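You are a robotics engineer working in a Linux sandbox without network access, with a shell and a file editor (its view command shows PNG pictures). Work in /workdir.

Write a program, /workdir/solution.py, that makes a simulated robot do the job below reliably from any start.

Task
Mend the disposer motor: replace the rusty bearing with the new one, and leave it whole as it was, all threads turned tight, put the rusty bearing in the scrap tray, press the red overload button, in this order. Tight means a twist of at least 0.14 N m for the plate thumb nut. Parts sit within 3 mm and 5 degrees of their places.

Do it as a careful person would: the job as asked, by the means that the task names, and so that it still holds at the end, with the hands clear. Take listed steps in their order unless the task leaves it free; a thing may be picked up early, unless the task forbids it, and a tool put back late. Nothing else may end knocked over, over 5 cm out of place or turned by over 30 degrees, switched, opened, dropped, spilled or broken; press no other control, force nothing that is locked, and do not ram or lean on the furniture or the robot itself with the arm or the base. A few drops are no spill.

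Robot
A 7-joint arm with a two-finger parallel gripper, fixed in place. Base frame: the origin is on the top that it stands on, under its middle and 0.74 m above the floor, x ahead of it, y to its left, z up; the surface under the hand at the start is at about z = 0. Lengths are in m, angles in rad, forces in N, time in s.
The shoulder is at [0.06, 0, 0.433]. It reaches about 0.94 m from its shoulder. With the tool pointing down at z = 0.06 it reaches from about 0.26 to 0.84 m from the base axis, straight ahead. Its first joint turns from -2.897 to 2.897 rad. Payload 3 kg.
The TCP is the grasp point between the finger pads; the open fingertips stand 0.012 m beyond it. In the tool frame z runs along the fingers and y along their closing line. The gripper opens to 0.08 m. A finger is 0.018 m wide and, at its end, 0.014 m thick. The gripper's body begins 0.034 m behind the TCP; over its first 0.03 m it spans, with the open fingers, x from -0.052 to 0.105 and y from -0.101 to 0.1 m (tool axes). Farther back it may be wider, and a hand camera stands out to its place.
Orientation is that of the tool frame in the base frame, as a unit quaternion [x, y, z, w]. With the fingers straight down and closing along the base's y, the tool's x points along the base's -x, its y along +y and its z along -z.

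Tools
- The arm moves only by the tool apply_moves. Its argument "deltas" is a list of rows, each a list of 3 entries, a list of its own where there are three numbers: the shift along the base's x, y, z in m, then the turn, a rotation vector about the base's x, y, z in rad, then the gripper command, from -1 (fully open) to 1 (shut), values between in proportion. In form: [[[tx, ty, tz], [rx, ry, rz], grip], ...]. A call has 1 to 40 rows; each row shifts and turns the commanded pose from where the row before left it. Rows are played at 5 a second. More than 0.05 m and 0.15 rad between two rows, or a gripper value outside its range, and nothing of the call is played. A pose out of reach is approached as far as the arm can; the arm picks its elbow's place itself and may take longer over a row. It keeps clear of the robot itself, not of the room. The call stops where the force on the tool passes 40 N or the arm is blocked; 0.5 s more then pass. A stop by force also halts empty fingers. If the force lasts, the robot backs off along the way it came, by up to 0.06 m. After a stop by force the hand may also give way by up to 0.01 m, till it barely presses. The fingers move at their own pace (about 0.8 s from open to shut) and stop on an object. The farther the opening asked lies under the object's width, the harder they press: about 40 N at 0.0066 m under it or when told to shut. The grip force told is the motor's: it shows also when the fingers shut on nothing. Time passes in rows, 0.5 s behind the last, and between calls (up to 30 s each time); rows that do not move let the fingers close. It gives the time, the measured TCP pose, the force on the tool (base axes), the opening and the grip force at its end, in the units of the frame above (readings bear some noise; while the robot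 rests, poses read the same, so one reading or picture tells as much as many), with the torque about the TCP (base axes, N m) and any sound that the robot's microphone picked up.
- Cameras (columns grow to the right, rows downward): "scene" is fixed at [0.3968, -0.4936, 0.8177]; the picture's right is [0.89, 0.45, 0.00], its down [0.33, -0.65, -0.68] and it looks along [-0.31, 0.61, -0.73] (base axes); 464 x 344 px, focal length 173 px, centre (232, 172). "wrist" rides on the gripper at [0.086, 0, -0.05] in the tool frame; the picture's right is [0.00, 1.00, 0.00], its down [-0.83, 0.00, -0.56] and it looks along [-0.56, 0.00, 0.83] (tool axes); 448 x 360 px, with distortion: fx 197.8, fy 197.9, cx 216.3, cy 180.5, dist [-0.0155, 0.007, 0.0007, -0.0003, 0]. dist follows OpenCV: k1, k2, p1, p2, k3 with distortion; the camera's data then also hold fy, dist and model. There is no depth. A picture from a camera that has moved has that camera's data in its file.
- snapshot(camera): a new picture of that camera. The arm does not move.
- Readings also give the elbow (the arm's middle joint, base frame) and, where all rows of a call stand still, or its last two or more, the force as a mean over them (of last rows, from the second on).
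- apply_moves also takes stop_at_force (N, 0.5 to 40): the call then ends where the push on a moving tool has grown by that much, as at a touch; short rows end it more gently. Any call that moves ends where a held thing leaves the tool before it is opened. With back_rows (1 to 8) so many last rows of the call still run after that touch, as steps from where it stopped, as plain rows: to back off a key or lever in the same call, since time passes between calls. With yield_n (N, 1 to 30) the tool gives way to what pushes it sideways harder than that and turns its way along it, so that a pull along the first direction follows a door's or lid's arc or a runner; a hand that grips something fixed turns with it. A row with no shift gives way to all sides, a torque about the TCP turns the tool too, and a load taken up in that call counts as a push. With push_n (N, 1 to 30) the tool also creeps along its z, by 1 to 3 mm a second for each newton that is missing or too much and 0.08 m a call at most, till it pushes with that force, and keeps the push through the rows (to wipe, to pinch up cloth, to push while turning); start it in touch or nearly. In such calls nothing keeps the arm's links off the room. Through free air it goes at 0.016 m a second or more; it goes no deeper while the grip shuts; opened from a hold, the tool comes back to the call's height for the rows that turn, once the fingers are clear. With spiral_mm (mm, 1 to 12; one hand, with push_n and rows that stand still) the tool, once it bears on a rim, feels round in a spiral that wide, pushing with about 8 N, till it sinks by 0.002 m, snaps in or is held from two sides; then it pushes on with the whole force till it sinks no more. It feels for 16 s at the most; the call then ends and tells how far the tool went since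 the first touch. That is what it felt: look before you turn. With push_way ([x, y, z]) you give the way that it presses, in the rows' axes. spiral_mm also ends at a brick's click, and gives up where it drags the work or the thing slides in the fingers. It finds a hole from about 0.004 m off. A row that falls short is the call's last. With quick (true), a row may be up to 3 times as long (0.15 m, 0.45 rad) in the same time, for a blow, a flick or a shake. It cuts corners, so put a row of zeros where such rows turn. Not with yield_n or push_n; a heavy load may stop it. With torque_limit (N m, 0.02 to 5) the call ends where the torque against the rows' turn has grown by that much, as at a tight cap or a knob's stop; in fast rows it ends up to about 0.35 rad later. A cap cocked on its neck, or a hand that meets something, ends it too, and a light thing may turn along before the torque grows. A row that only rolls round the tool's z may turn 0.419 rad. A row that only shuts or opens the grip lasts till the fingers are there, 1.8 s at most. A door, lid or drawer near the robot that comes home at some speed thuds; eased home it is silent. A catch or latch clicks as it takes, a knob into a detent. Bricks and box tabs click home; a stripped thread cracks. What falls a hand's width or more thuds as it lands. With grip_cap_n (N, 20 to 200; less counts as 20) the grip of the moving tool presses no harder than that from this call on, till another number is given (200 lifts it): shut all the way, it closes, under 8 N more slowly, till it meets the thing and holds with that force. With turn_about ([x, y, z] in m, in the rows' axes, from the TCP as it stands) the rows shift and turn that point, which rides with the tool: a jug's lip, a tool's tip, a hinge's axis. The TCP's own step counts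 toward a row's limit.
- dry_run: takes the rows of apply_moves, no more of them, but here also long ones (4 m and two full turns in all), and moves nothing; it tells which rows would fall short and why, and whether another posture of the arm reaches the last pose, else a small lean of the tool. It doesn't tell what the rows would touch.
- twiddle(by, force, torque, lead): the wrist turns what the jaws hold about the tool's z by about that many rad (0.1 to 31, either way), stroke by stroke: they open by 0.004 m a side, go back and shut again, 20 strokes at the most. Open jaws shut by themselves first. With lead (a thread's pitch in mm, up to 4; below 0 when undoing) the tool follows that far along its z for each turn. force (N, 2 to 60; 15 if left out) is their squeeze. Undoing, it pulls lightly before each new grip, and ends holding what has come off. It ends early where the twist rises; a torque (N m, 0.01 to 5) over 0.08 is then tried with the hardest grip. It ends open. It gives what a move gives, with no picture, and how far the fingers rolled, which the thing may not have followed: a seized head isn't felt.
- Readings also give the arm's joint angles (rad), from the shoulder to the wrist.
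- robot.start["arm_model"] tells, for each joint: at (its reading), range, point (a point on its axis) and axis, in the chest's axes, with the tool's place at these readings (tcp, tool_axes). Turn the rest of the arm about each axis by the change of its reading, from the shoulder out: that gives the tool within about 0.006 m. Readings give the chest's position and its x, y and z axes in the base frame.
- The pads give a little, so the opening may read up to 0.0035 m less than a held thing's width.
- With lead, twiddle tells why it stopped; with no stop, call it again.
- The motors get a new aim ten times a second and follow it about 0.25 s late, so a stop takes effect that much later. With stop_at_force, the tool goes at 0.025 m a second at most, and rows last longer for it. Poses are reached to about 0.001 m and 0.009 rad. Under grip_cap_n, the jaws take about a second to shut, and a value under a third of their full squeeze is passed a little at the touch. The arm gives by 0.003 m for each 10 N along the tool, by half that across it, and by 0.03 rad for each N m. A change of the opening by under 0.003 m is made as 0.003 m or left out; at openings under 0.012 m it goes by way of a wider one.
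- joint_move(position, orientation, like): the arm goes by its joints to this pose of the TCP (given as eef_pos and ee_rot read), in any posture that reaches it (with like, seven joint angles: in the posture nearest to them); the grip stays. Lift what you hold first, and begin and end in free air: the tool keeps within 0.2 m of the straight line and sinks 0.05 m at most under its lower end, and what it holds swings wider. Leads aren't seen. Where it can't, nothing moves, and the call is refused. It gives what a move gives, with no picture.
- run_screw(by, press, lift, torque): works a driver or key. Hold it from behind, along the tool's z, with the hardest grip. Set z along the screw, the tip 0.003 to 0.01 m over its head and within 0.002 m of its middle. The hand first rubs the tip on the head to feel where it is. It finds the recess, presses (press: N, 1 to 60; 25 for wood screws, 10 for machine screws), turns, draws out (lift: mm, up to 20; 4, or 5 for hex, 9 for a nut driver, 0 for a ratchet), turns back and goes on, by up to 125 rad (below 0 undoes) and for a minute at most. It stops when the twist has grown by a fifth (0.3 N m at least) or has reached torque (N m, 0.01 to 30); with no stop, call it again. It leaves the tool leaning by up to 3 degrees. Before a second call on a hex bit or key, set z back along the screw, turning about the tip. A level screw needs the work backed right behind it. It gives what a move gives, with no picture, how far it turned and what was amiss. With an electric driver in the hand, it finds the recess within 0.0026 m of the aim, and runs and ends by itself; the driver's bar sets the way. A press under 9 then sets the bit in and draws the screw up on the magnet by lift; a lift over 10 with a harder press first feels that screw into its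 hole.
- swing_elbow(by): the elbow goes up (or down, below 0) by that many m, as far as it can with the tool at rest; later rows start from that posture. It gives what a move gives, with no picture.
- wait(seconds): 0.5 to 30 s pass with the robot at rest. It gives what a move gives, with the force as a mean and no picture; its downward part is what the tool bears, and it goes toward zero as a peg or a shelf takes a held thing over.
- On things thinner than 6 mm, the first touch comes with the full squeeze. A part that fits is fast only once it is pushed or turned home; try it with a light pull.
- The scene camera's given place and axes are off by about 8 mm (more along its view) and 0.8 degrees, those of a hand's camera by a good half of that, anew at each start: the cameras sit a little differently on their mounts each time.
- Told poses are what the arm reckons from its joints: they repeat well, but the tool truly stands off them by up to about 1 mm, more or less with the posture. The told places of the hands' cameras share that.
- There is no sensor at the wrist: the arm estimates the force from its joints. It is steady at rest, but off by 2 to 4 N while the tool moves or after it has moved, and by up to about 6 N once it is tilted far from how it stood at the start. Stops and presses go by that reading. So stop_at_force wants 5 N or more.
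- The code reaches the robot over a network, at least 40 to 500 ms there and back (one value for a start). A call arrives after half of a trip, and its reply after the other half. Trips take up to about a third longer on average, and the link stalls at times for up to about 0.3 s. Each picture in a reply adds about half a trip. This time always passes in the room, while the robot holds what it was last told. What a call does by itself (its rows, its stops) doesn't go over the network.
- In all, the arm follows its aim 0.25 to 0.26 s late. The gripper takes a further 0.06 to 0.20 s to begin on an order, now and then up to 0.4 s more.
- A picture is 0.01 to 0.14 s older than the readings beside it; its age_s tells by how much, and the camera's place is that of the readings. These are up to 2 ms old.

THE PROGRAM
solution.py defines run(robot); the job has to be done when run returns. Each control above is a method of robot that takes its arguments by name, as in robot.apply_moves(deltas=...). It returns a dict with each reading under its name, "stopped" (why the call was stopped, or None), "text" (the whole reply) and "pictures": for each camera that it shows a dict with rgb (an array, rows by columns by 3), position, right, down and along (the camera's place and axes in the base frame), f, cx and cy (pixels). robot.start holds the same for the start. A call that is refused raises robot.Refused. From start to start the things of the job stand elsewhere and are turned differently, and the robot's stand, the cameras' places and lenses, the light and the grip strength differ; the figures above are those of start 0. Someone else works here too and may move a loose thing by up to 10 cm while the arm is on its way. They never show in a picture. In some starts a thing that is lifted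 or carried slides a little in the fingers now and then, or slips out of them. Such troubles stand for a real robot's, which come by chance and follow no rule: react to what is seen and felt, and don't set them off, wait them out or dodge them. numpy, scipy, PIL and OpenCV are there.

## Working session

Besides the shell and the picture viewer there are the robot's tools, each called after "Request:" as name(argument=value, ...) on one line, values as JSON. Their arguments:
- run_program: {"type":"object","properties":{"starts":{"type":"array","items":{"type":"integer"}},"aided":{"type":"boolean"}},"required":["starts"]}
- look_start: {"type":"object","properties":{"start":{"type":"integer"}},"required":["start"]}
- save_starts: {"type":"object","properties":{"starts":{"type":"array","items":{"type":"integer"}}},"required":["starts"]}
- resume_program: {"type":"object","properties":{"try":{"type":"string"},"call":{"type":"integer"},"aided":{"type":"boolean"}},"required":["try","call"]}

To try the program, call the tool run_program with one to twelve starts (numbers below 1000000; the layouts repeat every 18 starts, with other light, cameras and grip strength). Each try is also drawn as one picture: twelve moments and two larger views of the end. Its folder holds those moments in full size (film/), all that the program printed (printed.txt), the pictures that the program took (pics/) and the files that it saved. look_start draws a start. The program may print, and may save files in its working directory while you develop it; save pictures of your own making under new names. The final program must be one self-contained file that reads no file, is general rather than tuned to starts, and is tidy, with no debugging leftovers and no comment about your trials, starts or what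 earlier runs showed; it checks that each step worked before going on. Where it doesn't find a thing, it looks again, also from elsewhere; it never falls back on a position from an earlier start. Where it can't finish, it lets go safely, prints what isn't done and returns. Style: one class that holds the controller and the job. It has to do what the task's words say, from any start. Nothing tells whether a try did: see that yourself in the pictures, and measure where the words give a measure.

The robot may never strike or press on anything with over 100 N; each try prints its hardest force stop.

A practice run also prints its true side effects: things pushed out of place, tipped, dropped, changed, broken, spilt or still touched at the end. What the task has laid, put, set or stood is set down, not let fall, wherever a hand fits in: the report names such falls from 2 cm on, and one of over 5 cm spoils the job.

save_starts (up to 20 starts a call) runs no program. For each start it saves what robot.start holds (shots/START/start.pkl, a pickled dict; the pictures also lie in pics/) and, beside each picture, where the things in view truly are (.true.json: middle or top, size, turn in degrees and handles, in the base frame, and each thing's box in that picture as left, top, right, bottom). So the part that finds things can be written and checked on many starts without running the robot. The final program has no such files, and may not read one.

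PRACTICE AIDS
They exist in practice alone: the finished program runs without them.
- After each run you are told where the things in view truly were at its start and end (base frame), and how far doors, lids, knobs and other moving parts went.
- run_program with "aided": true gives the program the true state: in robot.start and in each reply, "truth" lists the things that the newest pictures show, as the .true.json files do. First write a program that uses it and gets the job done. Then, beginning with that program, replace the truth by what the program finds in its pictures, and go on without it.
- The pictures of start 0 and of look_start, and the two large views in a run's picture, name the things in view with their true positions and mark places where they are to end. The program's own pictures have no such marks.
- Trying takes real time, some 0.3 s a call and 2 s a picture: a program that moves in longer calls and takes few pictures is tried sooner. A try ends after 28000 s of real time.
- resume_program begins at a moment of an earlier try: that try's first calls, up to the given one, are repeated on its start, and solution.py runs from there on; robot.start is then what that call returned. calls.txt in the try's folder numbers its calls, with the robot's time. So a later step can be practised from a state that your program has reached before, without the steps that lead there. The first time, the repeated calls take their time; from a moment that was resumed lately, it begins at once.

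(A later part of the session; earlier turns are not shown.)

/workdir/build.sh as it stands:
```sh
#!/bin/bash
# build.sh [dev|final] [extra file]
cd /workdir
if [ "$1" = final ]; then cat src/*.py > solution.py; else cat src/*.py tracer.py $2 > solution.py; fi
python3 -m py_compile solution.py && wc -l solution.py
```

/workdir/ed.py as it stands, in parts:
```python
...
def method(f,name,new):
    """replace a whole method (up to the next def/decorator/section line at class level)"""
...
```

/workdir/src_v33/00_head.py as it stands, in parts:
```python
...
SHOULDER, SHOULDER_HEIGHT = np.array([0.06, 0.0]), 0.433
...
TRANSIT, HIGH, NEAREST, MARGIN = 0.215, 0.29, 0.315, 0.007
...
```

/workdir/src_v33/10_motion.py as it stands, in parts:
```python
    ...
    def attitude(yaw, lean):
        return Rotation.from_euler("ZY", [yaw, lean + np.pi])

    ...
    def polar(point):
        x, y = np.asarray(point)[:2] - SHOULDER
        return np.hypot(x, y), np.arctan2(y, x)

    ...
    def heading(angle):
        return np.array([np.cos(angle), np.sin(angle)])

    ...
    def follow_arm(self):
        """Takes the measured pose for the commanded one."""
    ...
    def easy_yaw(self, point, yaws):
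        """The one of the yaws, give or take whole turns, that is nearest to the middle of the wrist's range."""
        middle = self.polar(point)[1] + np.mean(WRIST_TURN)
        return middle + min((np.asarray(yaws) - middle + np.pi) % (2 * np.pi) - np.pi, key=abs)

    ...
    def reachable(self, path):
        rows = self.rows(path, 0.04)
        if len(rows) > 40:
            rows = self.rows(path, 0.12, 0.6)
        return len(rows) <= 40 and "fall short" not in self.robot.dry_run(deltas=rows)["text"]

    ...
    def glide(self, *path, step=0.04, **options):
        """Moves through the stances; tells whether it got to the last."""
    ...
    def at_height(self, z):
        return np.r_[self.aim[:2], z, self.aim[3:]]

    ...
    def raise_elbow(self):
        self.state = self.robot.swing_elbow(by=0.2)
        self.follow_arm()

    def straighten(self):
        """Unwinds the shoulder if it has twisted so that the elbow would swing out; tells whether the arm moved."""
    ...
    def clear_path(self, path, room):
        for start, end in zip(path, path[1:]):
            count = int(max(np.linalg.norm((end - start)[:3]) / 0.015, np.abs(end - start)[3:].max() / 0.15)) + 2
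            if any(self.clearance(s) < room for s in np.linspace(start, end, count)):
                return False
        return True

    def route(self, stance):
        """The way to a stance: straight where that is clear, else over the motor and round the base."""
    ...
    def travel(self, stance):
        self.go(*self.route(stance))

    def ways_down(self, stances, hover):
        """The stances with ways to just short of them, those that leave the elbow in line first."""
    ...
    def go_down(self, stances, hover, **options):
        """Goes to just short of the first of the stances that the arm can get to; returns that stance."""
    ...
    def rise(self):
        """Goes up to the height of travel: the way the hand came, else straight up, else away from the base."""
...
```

```bash
cd /workdir && n=$(grep -n "> put_on" runs/033_start58/log.txt | head -1 | cut -d: -f1); sed -n "$((n-6)),$((n+70))p" runs/033_start58/log.txt | cut -c1-420
```

```text
  fit (view247) d= [-0.3, 0.2, 0.0, 0.0, 0.8, -0.5] 0.66
  < check_hold True [-0.4  0.2 13.7] [-0.001 -0.001]
  #248 apply t=435 n=2  p=[0.2797 0.2527 0.0348] f=[-1.8,-0.1,0.5] tz=0.20 gap=0.0341 j=[0.9,0.7,0.0,2.7,0.0,-0.2,-0.9]
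  #249 apply t=438 n=11 {'stop_at_force': 7} p=[0.2796 0.2529 0.0137] f=[-2.0,0.2,2.4] tz=0.29 gap=0.0341 j=[0.9,0.7,0.0,2.7,0.0,-0.3,-0.9] stopped in row 9: the force on the tool changed by as much as was asked; the commanded pose now lies on the row's line, as far along as the tool got
  #250 apply t=439 n=3  p=[0.2795 0.2528 0.0137] f=[-2.3,0.0,1.7] tz=0.29 gap=0.0491 j=[0.9,0.7,0.0,2.7,0.0,-0.3,-0.9]
  #251 apply t=442 n=10  p=[0.2797 0.2530 0.2154] f=[-2.0,-0.3,-0.3] tz=0.17 gap=0.0491 j=[0.8,-0.1,0.0,2.9,0.0,0.3,-0.8]
> put_on bearing new bearing
 > take_up {name:new bearing,pose:[-0.0577 0.2633 0.0040 0.0000 0.0000 0.0000],lost:False,misses:()}
  #252 apply t=443 n=3  p=[0.2797 0.2531 0.2153] f=[-2.1,-0.2,-0.3] tz=0.18 gap=0.0491 j=[0.8,-0.1,0.0,2.9,0.0,0.3,-0.8]
  #253 dry would fall short: row 27, 28, 29, 30, 31, 32 (row 27: the arm would meet the robot's body; short by 0.01 m and
  #254 dry would fall short: row 26, 27, 28, 29, 30, 31 (row 26: the arm would meet the robot's body; short by 0.01 m and
  #255 dry would fall short: row 26, 27, 28, 29, 30, 31 (row 26: the arm would meet the robot's body; short by 0.022 m an
  #256 dry would fall short: row 26, 27, 28, 29, 30, 31, 32 (row 26: the arm would meet the robot's body; short by 0.021 
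  #257 dry would fall short: row 30 (row 30: the arm would meet the robot's body; short by 0.032 m and 0.0 rad; another p
  #258 dry every row is in reach
  #259 apply t=449 n=25  p=[0.0852 0.3135 0.2151] f=[0.1,-0.6,-0.1] tz=0.18 gap=0.0491 j=[1.5,-0.2,-0.1,2.9,-0.0,0.5,-3.2]
  #260 dry every row is in reach
  #261 apply t=452 n=7  p=[-0.0582 0.2631 0.0836] f=[-0.6,-1.4,2.5] tz=0.26 gap=0.0491 j=[1.6,0.4,0.1,2.8,-1.0,0.0,-2.0]
  < go_down [-0.0577 0.2633 0.0188 4.7000 -0.1200]
  #262 snap ('disposer motor', [0.183, 0.42, 0.083], 59.0) ('new bearing', [-0.057, 0.262, 0.01], 17.0) ('otor end plate', [0.391, 0.381, 0.01], 109.0) ('late thumb nut', [0.336, 0.268, 0.006], -16.0) ('late thumb nut', [0.441, 0.501, 0.006], 140.0) ('jam scrap', None, 64.0) ('e bearing tray', [-0.057, 0.262, 0.006], 17.0)
  sightings view262 ((0.8895,[-0.0589 0.2626 0.0044 0.0000 0.0000 0.0000]))
  > close_on {name:new bearing,pose:[-0.0589 0.2626 0.0040 0.0000 0.0000 0.0000],lost:False,misses:()} view262 4.7 -0.12
   fit (view262) d= [-0.0, -0.1, 0.3, 0.0, 0.0, 0.0] 0.89
   #263 apply t=453 n=2  p=[-0.0584 0.2623 0.0533] f=[-1.5,0.5,-0.8] tz=0.24 gap=0.0491 j=[1.8,0.6,-0.1,2.7,-1.1,-0.1,-1.9] out of reach, approached as far as the arm can: row 1 (row 1: the arm would meet the robot's body; short by 0.009 m and 0.0 rad)
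   !! close_on RuntimeError('the arm was stopped on its way: out of reach')
  !! take_up RuntimeError('the arm was stopped on its way: out of reach')
 !! put_on RuntimeError('the arm was stopped on its way: out of reach')
#264 apply t=455 n=9  p=[0.0847 0.3138 0.2152] f=[-1.9,0.6,1.6] tz=0.22 gap=0.0491 j=[0.7,-0.2,0.9,2.9,0.4,0.5,-3.5]
> search {name:new bearing,pose:[-0.0589 0.2626 0.0040 0.0000 0.0000 0.0000],lost:True,misses:(([-0.0589 0.2626 0.0095],4.698))}
 #265 apply t=457 n=3  p=[0.0846 0.3138 0.2151] f=[-1.6,0.9,1.5] tz=0.22 gap=0.0801 j=[0.7,-0.2,0.9,2.9,0.4,0.5,-3.5]
 #266 apply t=463 n=25  p=[-0.0389 0.3173 0.2574] f=[-0.2,-1.7,0.8] tz=0.01 gap=0.0801 j=[2.2,-0.3,-0.3,2.9,-0.6,0.7,-0.9] out of reach, approached as far as the arm can: row 14 (row 14: the arm would meet the robot's body; short by 0.005 m and 0.052 rad)
 #267 snap ('disposer motor', [0.183, 0.42, 0.083], 59.0) ('new bearing', [-0.057, 0.262, 0.01], 17.0) ('otor end plate', [0.391, 0.381, 0.01], 109.0) ('late thumb nut', [0.336, 0.268, 0.006], -16.0) ('late thumb nut', [0.441, 0.501, 0.006], 140.0) ('jam scrap', None, 64.0) ('e bearing tray', [-0.057, 0.262, 0.006], 17.0)
 #268 apply t=466 n=11  p=[-0.0587 0.3533 0.2902] f=[0.3,-0.4,1.4] tz=0.16 gap=0.0801 j=[2.4,0.0,-0.5,2.4,0.0,1.3,-0.0]
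 #269 snap ('disposer motor', [0.183, 0.42, 0.083], 59.0) ('new bearing', [-0.057, 0.262, 0.01], 17.0) ('otor end plate', [0.391, 0.381, 0.01], 109.0) ('late thumb nut', [0.336, 0.268, 0.006], -16.0) ('late thumb nut', [0.441, 0.501, 0.006], 140.0) ('rusty bearing', [0.279, 0.252, 0.006], -23.0) ('jam scrap', None, 64.0) ('e bearing tray', [-0.057, 0.262, 0.006], 17.0)
 #270 apply t=468 n=3  p=[-0.0442 0.2813 0.2907] f=[-0.5,0.0,0.8] tz=0.23 gap=0.0801 j=[2.4,-0.2,-0.5,2.6,-0.1,1.3,0.1]
 #271 snap ('disposer motor', [0.183, 0.42, 0.083], 59.0) ('new bearing', [-0.057, 0.262, 0.01], 17.0) ('otor end plate', [0.391, 0.381, 0.01], 109.0) ('late thumb nut', [0.336, 0.268, 0.006], -16.0) ('late thumb nut', [0.441, 0.501, 0.006], 140.0) ('rusty bearing', [0.279, 0.252, 0.006], -23.0) ('jam scrap', None, 64.0) ('e bearing tray', [-0.057, 0.262, 0.006], 17.0)
 sightings view267 ((0.9087,[-0.0589 0.2628 0.0009 0.0000 0.0000 0.0000]))
 sightings view269 ((1,[-0.0577 0.2634 0.0012 0.0000 0.0000 0.0000]))
 sightings view271 ((1,[-0.0578 0.2637 0.0013 0.0000 0.0000 0.0000]))
 < agreed_sighting (2.909,[-0.0577 0.2634 0.0012 0.0000 0.0000 0.0000])
< search ([-0.0577 0.2634 0.0055],[0.0000 0.0000 1.0000])
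> rescue {name:new bearing,pose:[-0.0577 0.2634 0.0000 0.0000 0.0000 0.0000],lost:True,misses:(([-0.0589 0.2626 0.0095],4.698))} [-0.0577 0.2634 0.0055] [0.0000 0.0000 1.0000]
 #272 apply t=471 n=3  p=[-0.0443 0.2815 0.2905] f=[-0.7,-0.2,0.8] tz=0.25 gap=0.0489 j=[2.4,-0.2,-0.5,2.6,-0.1,1.3,0.1]
 #273 dry would fall short: row 4, 5, 6, 7, 8, 9, 10, 11, 12, 13, 14, 15, 16, 17, 18, 19, 20, 21, 22, 23, 24, 25, 28, 29
 #274 dry would fall short: row 4, 5, 6, 7, 8, 9, 10, 11, 12, 13, 14, 15, 16, 17, 18, 19, 20, 21, 22, 23, 24, 25, 28, 29
 #275 dry would fall short: row 4, 5, 6, 7, 8, 9, 10, 11, 12, 13, 14, 15, 16, 17, 18, 19, 20, 21, 22, 23, 24, 25, 27, 28
 #276 dry would fall short: row 4, 5, 6, 7, 8, 9, 10, 11, 12, 13, 14, 15, 16, 17, 18, 19, 20, 21, 22, 23, 24, 25, 27, 28
 #277 dry every row is in reach
 #278 apply t=477 n=26  p=[0.0858 0.3138 0.2155] f=[-1.8,-0.9,1.1] tz=0.32 gap=0.0489 j=[2.8,-0.5,-1.4,2.8,-0.9,0.9,-3.0]
 #279 swing t=478 n=0 {'by': 0.2} p=[0.0859 0.3139 0.2155] f=[-2.4,-0.7,0.7] tz=0.28 gap=0.0489 j=[2.6,-0.2,-1.1,2.8,-0.5,0.7,-3.2] out of reach, approached as far as the arm can: row 1
 #280 apply t=480 n=7  p=[0.1694 0.4318 0.2706] f=[-1.2,0.0,0.3] tz=0.24 gap=0.0489 j=[2.9,-0.1,-1.6,2.5,-0.3,0.7,-3.7] out of reach, approached as far as the arm can: row 5 (row 5: joint 1, 7 at its end (1 is at the shoulder); short by 0.025 m and 0.017 rad)
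 !! go_down RuntimeError('the arm was stopped on its way: out of reach')
 !! rescue RuntimeError('the arm was stopped on its way: out of reach')
#281 swing t=480 n=0 {'by': 0.2} p=[0.1686 0.4321 0.2706] f=[0.3,-1.0,0.2] tz=0.26 gap=0.0489 j=[2.9,-0.1,-1.6,2.5,-0.3,0.7,-3.6] out of reach, approached as far as the arm can: row 1
#282 apply t=481 n=3  p=[0.1707 0.4340 0.2728] f=[-0.3,-0.8,-0.5] tz=0.27 gap=0.0489 j=[2.9,-0.1,-1.5,2.5,-0.3,0.7,-3.6] out of reach, approached as far as the arm can: row 1 (row 1: joint 1, 7 at its end (1 is at the shoulder); short by 0.027 m and 0.035 rad)
#283 swing t=482 n=0 {'by': 0.2} p=[0.1707 0.4339 0.2727] f=[-0.1,-0.9,-0.4] tz=0.25 gap=0.0489 j=[2.9,-0.1,-1.5,2.5,-0.3,0.7,-3.6] out of reach, approached as far as the arm can: row 1
#284 apply t=483 n=3  p=[0.1726 0.4361 0.2746] f=[-0.2,-1.2,0.7] tz=0.32 gap=0.0489 j=[2.9,-0.1,-1.6,2.5,-0.3,0.7,-3.7] out of reach, approached as far as the arm can: row 1 (row 1: joint 1, 7 at its end (1 is at the shoulder); short by 0.026 m and 0.035 rad)
#285 swing t=484 n=0 {'by': 0.2} p=[0.1726 0.4360 0.2745] f=[-0.1,-1.2,0.5] tz=0.31 gap=0.0489 j=[2.9,-0.1,-1.6,2.5,-0.3,0.7,-3.7] out of reach, approached as far as the arm can: row 1
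#286 apply t=484 n=3  p=[0.1744 0.4383 0.2761] f=[-1.1,-0.7,-0.6] tz=0.21 gap=0.0489 j=[2.9,-0.2,-1.6,2.5,-0.3,0.7,-3.6] out of reach, approached as far as the arm can: row 1 (row 1: joint 1, 7 at its end (1 is at the shoulder); short by 0.024 m and 0.035 rad)
#287 swing t=485 n=0 {'by': 0.2} p=[0.1743 0.4383 0.2761] f=[-1.0,-0.6,-0.7] tz=0.20 gap=0.0489 j=[2.9,-0.2,-1.6,2.5,-0.3,0.7,-3.6] out of reach, approached as far as the arm can: row 1
#288 apply t=486 n=3  p=[0.1759 0.4395 0.2774] f=[-0.9,-1.5,-0.4] tz=0.19 gap=0.0489 j=[2.9,-0.2,-1.6,2.5,-0.3,0.7,-3.6] out of reach, approached as far as the arm can: row 1 (row 1: joint 1, 7 at its end (1 is at the shoulder); short by 0.023 m and 0.017 rad)
#289 swing t=487 n=0 {'by': 0.2} p=[0.1759 0.4396 0.2775] f=[-0.8,-1.3,-0.5] tz=0.20 gap=0.0489 j=[2.9,-0.2,-1.6,2.5,-0.3,0.7,-3.6] out of reach, approached as far as the arm can: row 1
#290 apply t=488 n=3  p=[0.1773 0.4415 0.2793] f=[-3.3,-0.2,-0.1] tz=0.10 gap=0.0489 j=[2.9,-0.2,-1.6,2.5,-0.3,0.7,-3.7] out of reach, approached as far as the arm can: row 1 (row 1: joint 1, 7 at its end (1 is at the shoulder); short by 0.022 m and 0.017 rad)
#291 swing t=488 n=0 {'by': 0.2} p=[0.1772 0.4413 0.2791] f=[-2.7,-0.8,0.0] tz=0.13 gap=0.0489 j=[2.9,-0.2,-1.6,2.5,-0.3,0.7,-3.6] out of reach, approached as far as the arm can: row 1
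#292 apply t=489 n=3  p=[0.1783 0.4427 0.2804] f=[-0.7,-2.0,1.2] tz=0.12 gap=0.0489 j=[2.9,-0.2,-1.6,2.5,-0.3,0.7,-3.7] out of reach, approached as far as the arm can: row 1 (row 1: joint 1, 7 at its end (1 is at the shoulder); short by 0.021 m and 0.017 rad)
#293 swing t=490 n=0 {'by': 0.2} p=[0.1784 0.4427 0.2804] f=[-0.7,-2.0,1.3] tz=0.12 gap=0.0489 j=[2.9,-0.2,-1.6,2.5,-0.3,0.7,-3.7] out of reach, approached as far as the arm can: row 1
#294 apply t=491 n=3  p=[0.1794 0.4437 0.2817] f=[-1.6,-0.6,0.4] tz=0.33 gap=0.0489 j=[2.9,-0.2,-1.6,2.5,-0.3,0.7,-3.7] out of reach, approached as far as the arm can: row 1 (row 1: joint 1, 7 at its end (1 is at the shoulder); short by 0.02 m and 0.017 rad)
#295 swing t=492 n=0 {'by': 0.2} p=[0.1794 0.4437 0.2816] f=[-1.6,-0.5,0.7] tz=0.32 gap=0.0489 j=[2.9,-0.2,-1.6,2.5,-0.3,0.7,-3.7] out of reach, approached as far as the arm can: row 1
#296 apply t=492 n=3  p=[0.1807 0.4452 0.2833] f=[-1.9,0.5,-0.2] tz=0.13 gap=0.0489 j=[2.9,-0.2,-1.6,2.5,-0.3,0.7,-3.6] out of reach, approached as far as the arm can: row 1 (row 1: joint 1, 7 at its end (1 is at the shoulder); short by 0.019 m and 0.017 rad)
#297 swing t=493 n=0 {'by': 0.2} p=[0.1808 0.4451 0.2832] f=[-2.0,0.4,-0.1] tz=0.13 gap=0.0489 j=[2.9,-0.2,-1.6,2.5,-0.3,0.7,-3.6] out of reach, approached as far as the arm can: row 1
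#298 apply t=494 n=3  p=[0.1820 0.4463 0.2840] f=[-0.5,0.7,1.3] tz=0.10 gap=0.0489 j=[2.9,-0.2,-1.6,2.5,-0.3,0.7,-3.6] out of reach, approached as far as the arm can: row 1 (row 1: joint 1, 7 at its end (1 is at the shoulder); short by 0.018 m and 0.017 rad)
#299 swing t=495 n=0 {'by': 0.2} p=[0.1820 0.4462 0.2840] f=[-0.4,0.5,1.3] tz=0.10 gap=0.0489 j=[2.9,-0.2,-1.6,2.5,-0.3,0.7,-3.6] out of reach, approached as far as the arm can: row 1
#300 apply t=496 n=2  p=[0.1831 0.4483 0.2861] f=[0.5,0.0,0.6] tz=0.21 gap=0.0489 j=[2.9,-0.2,-1.6,2.5,-0.3,0.7,-3.6] out of reach, approached as far as the arm can: row 1 (row 1: joint 1, 7 at its end (1 is at the shoulder); short by 0.037 m and 0.035 rad)
#301 swing t=496 n=0 {'by': 0.2} p=[0.1831 0.4483 0.2861] f=[0.5,0.2,0.7] tz=0.21 gap=0.0489 j=[2.9,-0.2,-1.6,2.5,-0.3,0.7,-3.6] out of reach, approached as far as the arm can: row 1
#302 apply t=497 n=2  p=[0.1841 0.4484 0.2863] f=[-0.3,-0.9,1.0] tz=0.16 gap=0.0489 j=[2.9,-0.2,-1.6,2.5,-0.3,0.7,-3.7] out of reach, approached as far as the arm can: row 1 (row 1: joint 1, 7 at its end (1 is at the shoulder); short by 0.035 m and 0.017 rad)
#303 swing t=498 n=0 {'by': 0.2} p=[0.1842 0.4483 0.2862] f=[-0.3,-0.8,1.1] tz=0.16 gap=0.0489 j=[2.9,-0.2,-1.6,2.5,-0.3,0.7,-3.7] out of reach, approached as far as the arm can: row 1
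#304 apply t=499 n=2  p=[0.1841 0.4492 0.2870] f=[-1.0,-0.8,0.2] tz=0.10 gap=0.0489 j=[2.9,-0.2,-1.6,2.5,-0.3,0.7,-3.7] out of reach, approached as far as the arm can: row 1 (row 1: joint 1, 7 at its end (1 is at the shoulder); short by 0.035 m and 0.017 rad)
```

```bash
cd /workdir && n=$(grep -n "does not lie flat" runs/033_start54/log.txt | head -1 | cut -d: -f1); sed -n "$((n-16)),$((n+60))p" runs/033_start54/log.txt | grep -v "snap" | cut -c1-260
```

```text
  #260 apply t=462 n=3  p=[0.7539 0.0617 0.0152] f=[0.6,0.4,0.5] tz=-0.03 gap=0.0492 j=[-0.2,1.3,0.4,1.2,-0.7,1.0,-0.5]
  #261 apply t=465 n=8  p=[0.7549 0.0609 0.2154] f=[-0.4,-0.1,-0.2] tz=-0.07 gap=0.0492 j=[-0.2,0.9,0.5,1.4,-0.6,1.2,-0.6]
 > take_up {name:new bearing,pose:[0.7538 0.0620 0.0000 0.3009 0.0000 0.0000],lost:False,misses:()}
  #262 apply t=466 n=3  p=[0.7549 0.0609 0.2152] f=[-0.4,-0.2,-0.3] tz=-0.07 gap=0.0492 j=[-0.2,0.9,0.5,1.4,-0.6,1.2,-0.6]
  #263 dry every row is in reach
  #264 apply t=467 n=3  p=[0.7537 0.0618 0.2153] f=[0.5,1.7,-0.4] tz=-0.18 gap=0.0492 j=[-0.4,0.8,0.6,1.6,-0.6,0.9,-0.6]
  #265 dry every row is in reach
  #266 apply t=469 n=6  p=[0.7536 0.0618 0.0789] f=[-0.1,0.1,0.6] tz=0.02 gap=0.0492 j=[-0.3,1.1,0.5,1.5,-0.7,0.8,-0.6]
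  < go_down [0.7538 0.0620 0.0138 1.0000 0.0000]
  sightings view267 ((0.5796,[0.7542 0.0617 -0.0001 0.0000 0.0000 0.0000]))
  > close_on {name:new bearing,pose:[0.7542 0.0617 0.0000 0.0000 0.0000 0.0000],lost:False,misses:()} view267 1 0
   fit (view267) d= [0.0, -0.0, -0.1, 0.0, 0.0, 0.0] 0.59
   #268 apply t=471 n=3  p=[0.7541 0.0619 0.0390] f=[-0.2,-0.4,0.3] tz=0.04 gap=0.0492 j=[-0.3,1.2,0.5,1.4,-0.7,0.7,-0.6]
   fit (view267,view269) d= [0.0, 0.0, -0.1, 0.0, 0.0, 0.0] 0.29
   !! close_on RuntimeError('the new bearing does not lie flat')
  !! take_up RuntimeError('the new bearing does not lie flat')
 !! put_on RuntimeError('the new bearing does not lie flat')
#270 apply t=473 n=9  p=[0.7539 0.0624 0.2152] f=[-0.2,0.1,0.9] tz=-0.11 gap=0.0492 j=[-0.4,0.8,0.6,1.6,-0.6,0.9,-0.6]
> search {name:new bearing,pose:[0.7542 0.0617 0.0000 0.0000 0.0000 0.0000],lost:True,misses:(([0.7542 0.0617 0.0055],1))}
 #271 apply t=475 n=3  p=[0.7539 0.0625 0.2152] f=[-0.1,0.1,0.9] tz=-0.12 gap=0.0799 j=[-0.4,0.8,0.6,1.6,-0.6,0.9,-0.6]
 #272 apply t=477 n=9  p=[0.6732 0.0865 0.2501] f=[0.3,1.4,-1.0] tz=0.07 gap=0.0799 j=[-0.2,0.8,0.4,1.3,-0.3,1.6,0.2]
 #274 apply t=479 n=2  p=[0.6763 0.0679 0.2502] f=[-0.2,1.6,-0.6] tz=0.00 gap=0.0799 j=[-0.2,0.9,0.4,1.3,-0.3,1.6,0.2]
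 #276 apply t=480 n=3  p=[0.6798 0.0109 0.2501] f=[-0.3,1.9,-1.3] tz=-0.04 gap=0.0799 j=[-0.3,0.8,0.4,1.3,-0.2,1.6,0.2]
 sightings view273 ((0.5476,[0.8351 0.0512 -0.0008 0.0000 0.0000 0.0000]))
 sightings view275 ((0.5905,[0.8349 0.0514 -0.0006 0.0000 0.0000 0.0000]))
 sightings view277 ((0.5763,[0.8347 0.0517 -0.0005 0.0000 0.0000 0.0000]))
 < agreed_sighting (1.714,[0.8349 0.0514 -0.0006 0.0000 0.0000 0.0000])
< search ([0.8349 0.0514 0.0055],[0.0000 0.0000 1.0000])
> put_on bearing new bearing
 > take_up {name:new bearing,pose:[0.8349 0.0514 0.0000 0.0000 0.0000 0.0000],lost:False,misses:(([0.7542 0.0617 0.0055],1))}
  #278 apply t=482 n=3  p=[0.6799 0.0110 0.2500] f=[-0.4,1.9,-1.1] tz=-0.03 gap=0.0488 j=[-0.3,0.8,0.4,1.3,-0.2,1.6,0.2]
  #279 dry every row is in reach
  #280 apply t=485 n=9  p=[0.8347 0.0512 0.2153] f=[0.5,-0.9,0.5] tz=0.01 gap=0.0488 j=[-0.2,1.1,0.5,1.0,-0.5,1.1,-0.6]
  #281 dry every row is in reach
  #282 apply t=487 n=6  p=[0.8348 0.0518 0.0788] f=[0.7,0.4,-1.3] tz=-0.25 gap=0.0488 j=[-0.2,1.4,0.4,0.9,-0.5,1.0,-0.7]
  < go_down [0.8349 0.0514 0.0138 0.9000 0.0000]
  sightings view283 ((0.6049,[0.8345 0.0521 -0.0004 0.0000 0.0000 0.0000]))
  > close_on {name:new bearing,pose:[0.8345 0.0521 0.0000 0.0000 0.0000 0.0000],lost:False,misses:(([0.7542 0.0617 0.0055],1))} view283 0.9 0
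   fit (view283) d= [-0.1, -0.1, -0.2, 0.0, 0.0, 0.0] 0.60
   #284 apply t=488 n=3  p=[0.8345 0.0523 0.0394] f=[-0.3,0.7,0.2] tz=-0.09 gap=0.0488 j=[-0.1,1.5,0.4,0.7,-0.5,1.0,-0.7]
   fit (view283,view285) d= [-0.1, -0.1, 0.2, 0.0, 0.0, 0.0] 0.61
   #286 apply t=489 n=2  p=[0.8346 0.0522 0.0339] f=[0.2,0.7,0.7] tz=-0.14 gap=0.0488 j=[-0.1,1.5,0.4,0.7,-0.5,1.0,-0.7]
   #287 apply t=492 n=8 {'stop_at_force': 8} p=[0.8333 0.0513 0.0139] f=[0.4,0.1,-0.7] tz=-0.08 gap=0.0488 j=[-0.0,1.6,0.2,0.5,-0.3,1.1,-0.8]
   #288 apply t=493 n=2  p=[0.8336 0.0525 0.0147] f=[1.1,-0.3,0.6] tz=-0.11 gap=0.0488 j=[0.0,1.6,0.3,0.4,-0.3,1.1,-0.8]
   #289 apply t=494 n=2  p=[0.8336 0.0522 0.0145] f=[1.5,0.1,0.1] tz=-0.07 gap=0.0488 j=[-0.0,1.6,0.3,0.5,-0.3,1.1,-0.8]
   #290 apply t=495 n=2  p=[0.8335 0.0519 0.0137] f=[0.8,0.3,0.0] tz=-0.16 gap=0.0488 j=[0.0,1.6,0.2,0.5,-0.2,1.0,-0.8]
   #291 apply t=497 n=4  p=[0.8332 0.0517 0.0135] f=[-0.3,0.0,-0.2] tz=-0.10 gap=0.0337 j=[0.0,1.6,0.1,0.5,-0.2,1.0,-0.8]
   fit (view292) d= [-0.9, 0.4, 0.0, 0.0, 0.6, -0.5] 0.65
   < check_hold True [-0.7  0.2 13.5] [0.003 0.001]
  #293 apply t=500 n=12  p=[0.8345 0.0512 0.2146] f=[0.7,1.4,0.1] tz=-0.06 gap=0.0333 j=[-0.0,1.0,0.2,1.1,-0.2,1.1,-0.8]
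 #294 apply t=504 n=17  p=[0.4825 0.1823 0.2145] f=[1.9,1.5,-0.1] tz=-0.31 gap=0.0333 j=[0.1,0.2,0.3,2.5,-0.1,0.4,-0.8]
 fit (view295) d= [0.3, 0.0, -0.2, 0.0, 0.0, 0.0] 0.80
 fit (view295) d= [0.6, -0.6, 0.0, 0.0, -1.8, 0.2] 0.76
 < check_hold True [-0.3 -0.5 13.5] [0.001 0.001]
 #296 apply t=506 n=3  p=[0.4825 0.1824 0.1877] f=[1.1,1.1,0.9] tz=-0.15 gap=0.0333 j=[0.1,0.2,0.3,2.5,-0.2,0.4,-0.8]
 fit (view297) d= [-0.2, 0.2, -0.2, -0.1, 0.0, 0.0] 0.77
 fit (view297) d= [-0.4, 0.0, -0.0, 0.0, -1.4, -0.4] 0.78
 < check_hold True [-0.3 -0.1 13.5] [-0.     0.002]
 #298 apply t=507 n=2  p=[0.4829 0.1823 0.1847] f=[0.8,0.9,0.2] tz=-0.23 gap=0.0333 j=[0.1,0.3,0.3,2.5,-0.2,0.4,-0.8]
 #299 apply t=508 n=2  p=[0.4829 0.1823 0.1845] f=[0.6,0.2,0.1] tz=-0.22 gap=0.0333 j=[0.1,0.3,0.3,2.5,-0.2,0.4,-0.8]
 #300 apply t=509 n=2  p=[0.4828 0.1823 0.1845] f=[0.6,0.2,0.0] tz=-0.23 gap=0.0333 j=[0.1,0.3,0.3,2.5,-0.2,0.4,-0.8]
 #301 apply t=510 n=2  p=[0.4826 0.1821 0.1840] f=[-0.1,2.3,0.3] tz=-0.19 gap=0.0333 j=[0.1,0.3,0.3,2.5,-0.2,0.4,-0.8]
 > thread_on bearing
  #302 apply t=514 n=18 {'stop_at_force': 10} p=[0.4829 0.1819 0.1395] f=[-0.2,0.5,0.2] tz=-0.09 gap=0.0333 j=[0.1,0.4,0.2,2.5,-0.3,0.3,-0.7] stopped in row 17: the force on the tool changed by as much as was asked; the commanded pose now lies on the row's lin
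 #303 apply t=515 n=3  p=[0.4829 0.1819 0.1395] f=[0.0,0.7,0.4] tz=-0.09 gap=0.0492 j=[0.1,0.4,0.2,2.5,-0.3,0.3,-0.7]
 #304 apply t=516 n=3  p=[0.4823 0.1815 0.2148] f=[0.2,0.7,-0.2] tz=-0.12 gap=0.0492 j=[0.0,0.2,0.4,2.5,-0.1,0.4,-0.9]
 > seated bearing new bearing
```

```bash
cd /workdir && cat ev.sh; ./ev.sh 033_start55 200 | head -70
```

```text
#!/bin/bash
# ev.sh run : the recovery events
grep -E "R drop|< locate|< agreed|> rescue|!! (take_off|put_on|rescue|search|scrap|press|survey|lay_flat)|> lay_flat|> doubt|Traceback|Error:|passed its limit" /workdir/runs/$1/log.txt | grep -v "slipped out" | grep -v "agreed_sighting (0," | sed -E -e 's/^ *//' -e 's/> rescue.*/RESC/' -e 's/.*passed its limit at ([0-9]+).*/FORCE\1/' -e 's/< agreed_sighting \(([0-9.]{1,4}).*/A\1/' -e 's/< locate \(([0-9.]{4})[0-9]*,\[([-0-9.]+) ([-0-9.]+) ([-0-9.]{5})[0-9]*\],\[[-0-9.]+ [-0-9.]+ ([0-9.]{4})[0-9]*\]\)/L\1,z\4,a\5/' -e 's/RuntimeError//' -e 's/> lay_flat/LAY/' -e 's/R drop/\n  drop/' | tr '\n' ' ' | sed 's/   drop/\n drop/g' | cut -c1-${2:-400}; echo
A1.68 A1.30 L0.48,z0.012,a0.04 A1.14 L0.12,z0.024,a0.91 A1.42 L0.42,z0.023,a0.95 A0.79 L0.08,z0.157,a0.56 A0.39 L0.21,z0.012,a0.22 A1.23 L0.22,z0.024,a0.91 A0.46 L0.18,z0.022,a0.99 A0.90 L0.50,z0.012,
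```

```bash
cd /workdir && cat ed.py && cat e8.py && python3 - <<'EOF'
from ed import *
f='src/10_motion.py'
method(f,'straighten','''    def straighten(self):
        """Unwinds the shoulder if it has twisted so that the elbow would swing out; tells whether the arm moved."""
        _, forward, twist = self.state["joint angles"][:3]
        if not self.calibrated or abs(twist) < (1.1 if forward < 0 else 2.0):
            return False
        azimuth, yaw = self.polar(self.motor)[1], self.easy_yaw(self.motor, [self.aim[3]])
        place = [*SHOULDER + 0.5 * self.heading(azimuth), HIGH]
        self.raise_elbow()
        if not self.glide(*self.route([*place, yaw, 0])):
            self.glide(self.at_height(HIGH))
        with suppress(self.robot.Refused):
            self.state = self.robot.joint_move(position=place, orientation=self.attitude(yaw, 0).as_quat().tolist(),
                                               like=[azimuth, 0.1, 0, 2.3, 0, 0.8, azimuth - yaw])
        self.follow_arm()
        return True

''')
method(f,'ways_down','''    def ways_down(self, stances, hover):
        """The stances with open ways to just short of them; first those with room to spare and the elbow in line."""
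        narrow, cramped = [], []
        for stance in stances:
            radius, angle = self.polar(stance)
            near = stance + (0, 0, hover, 0, 0)
            nearer = [goal - np.r_[0.003 * self.heading(angle), 0, 0, 0] for goal in (stance, near)]
            detours = [(height, swing) for swing in (0, -0.5, 0.5) for height in (0.16, 0.12, 0.09)]
            for height, swing in [(TRANSIT, 0)] + detours * int(radius < NEAREST):
                entry = SHOULDER + max(radius, NEAREST) * self.heading(angle + swing)
                way = [np.r_[entry, max(TRANSIT, near[2]), near[3:]],
                       np.r_[near[:2], max(height, near[2]), near[3:]], near]
                if not self.clear_path([*way, stance], MARGIN):
                    continue
                if self.cramped([*way, stance]):
                    cramped.append((stance, way))
                elif self.reachable([*self.route(way[0]), *way, stance, *nearer]):
                    yield stance, way
                else:
                    narrow.append((stance, way))
        for stance, way in narrow + cramped:
            if self.reachable([*self.route(way[0]), *way, stance]):
                yield stance, way

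''')
method(f,'go_down','''    def go_down(self, stances, hover, **options):
        """Goes to just short of the first of the stances that the arm can get to; returns that stance."""
        for stance, way in self.ways_down(stances, hover):
            self.travel(way[0])
            if self.straighten():
                self.travel(way[0])
            self.way_up = way[::-1]
            if self.reachable([*way[1:], stance]) and self.glide(*way[1:], **options):
                return stance
            self.rise()
        raise RuntimeError("the hand finds no way down to the place")

''')
EOF
sed -n '/def straighten/,/def jaws/p;/def ways_down/,/def rise/p' src/10_motion.py
```

```text
def sub(f,*pairs):
    s=open(f).read()
    for a,b in pairs:
        assert s.count(a)==1,(f,a,s.count(a))
        s=s.replace(a,b)
    open(f,'w').write(s)
def method(f,name,new):
    """replace a whole method (up to the next def/decorator/section line at class level)"""
    import re
    s=open(f).read()
    m=re.search(r'(    @\w+\n)?    def %s\('%name,s); assert m,(f,name)
    n=re.search(r'\n(    def |    @|    # ---|def )',s[m.end():])
    end=m.end()+n.start()+1 if n else len(s)
    s=s[:m.start()]+(new.strip('\n')+'\n\n' if new.strip() else '')+('\n' if n and n.group(1)=='def ' else '')+s[end:]
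    open(f,'w').write(s)


def experiment(M):
    M.survey()
    def step():
        M.pick("new bearing")
        _say("R picked")
        M.lay_aside()
    print(M.attempt(step))
    def straighten(self):
        """Unwinds the shoulder if it has twisted so that the elbow would swing out; tells whether the arm moved."""
        _, forward, twist = self.state["joint angles"][:3]
        if not self.calibrated or abs(twist) < (1.1 if forward < 0 else 2.0):
            return False
        azimuth, yaw = self.polar(self.motor)[1], self.easy_yaw(self.motor, [self.aim[3]])
        place = [*SHOULDER + 0.5 * self.heading(azimuth), HIGH]
        self.raise_elbow()
        if not self.glide(*self.route([*place, yaw, 0])):
            self.glide(self.at_height(HIGH))
        with suppress(self.robot.Refused):
            self.state = self.robot.joint_move(position=place, orientation=self.attitude(yaw, 0).as_quat().tolist(),
                                               like=[azimuth, 0.1, 0, 2.3, 0, 0.8, azimuth - yaw])
        self.follow_arm()
        return True

    def jaws(self, gap):
    def ways_down(self, stances, hover):
        """The stances with open ways to just short of them; first those with room to spare and the elbow in line."""
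        narrow, cramped = [], []
        for stance in stances:
            radius, angle = self.polar(stance)
            near = stance + (0, 0, hover, 0, 0)
            nearer = [goal - np.r_[0.003 * self.heading(angle), 0, 0, 0] for goal in (stance, near)]
            detours = [(height, swing) for swing in (0, -0.5, 0.5) for height in (0.16, 0.12, 0.09)]
            for height, swing in [(TRANSIT, 0)] + detours * int(radius < NEAREST):
                entry = SHOULDER + max(radius, NEAREST) * self.heading(angle + swing)
                way = [np.r_[entry, max(TRANSIT, near[2]), near[3:]],
                       np.r_[near[:2], max(height, near[2]), near[3:]], near]
                if not self.clear_path([*way, stance], MARGIN):
                    continue
                if self.cramped([*way, stance]):
                    cramped.append((stance, way))
                elif self.reachable([*self.route(way[0]), *way, stance, *nearer]):
                    yield stance, way
                else:
                    narrow.append((stance, way))
        for stance, way in narrow + cramped:
            if self.reachable([*self.route(way[0]), *way, stance]):
                yield stance, way

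    def go_down(self, stances, hover, **options):
        """Goes to just short of the first of the stances that the arm can get to; returns that stance."""
        for stance, way in self.ways_down(stances, hover):
            self.travel(way[0])
            if self.straighten():
                self.travel(way[0])
            self.way_up = way[::-1]
            if self.reachable([*way[1:], stance]) and self.glide(*way[1:], **options):
                return stance
            self.rise()
        raise RuntimeError("the hand finds no way down to the place")

    def rise(self):
```

```bash
cd /workdir && ./build.sh dev e8.py && awk 'length>120{print FILENAME": "FNR}' src/*.py
```

```text
1748 solution.py
```

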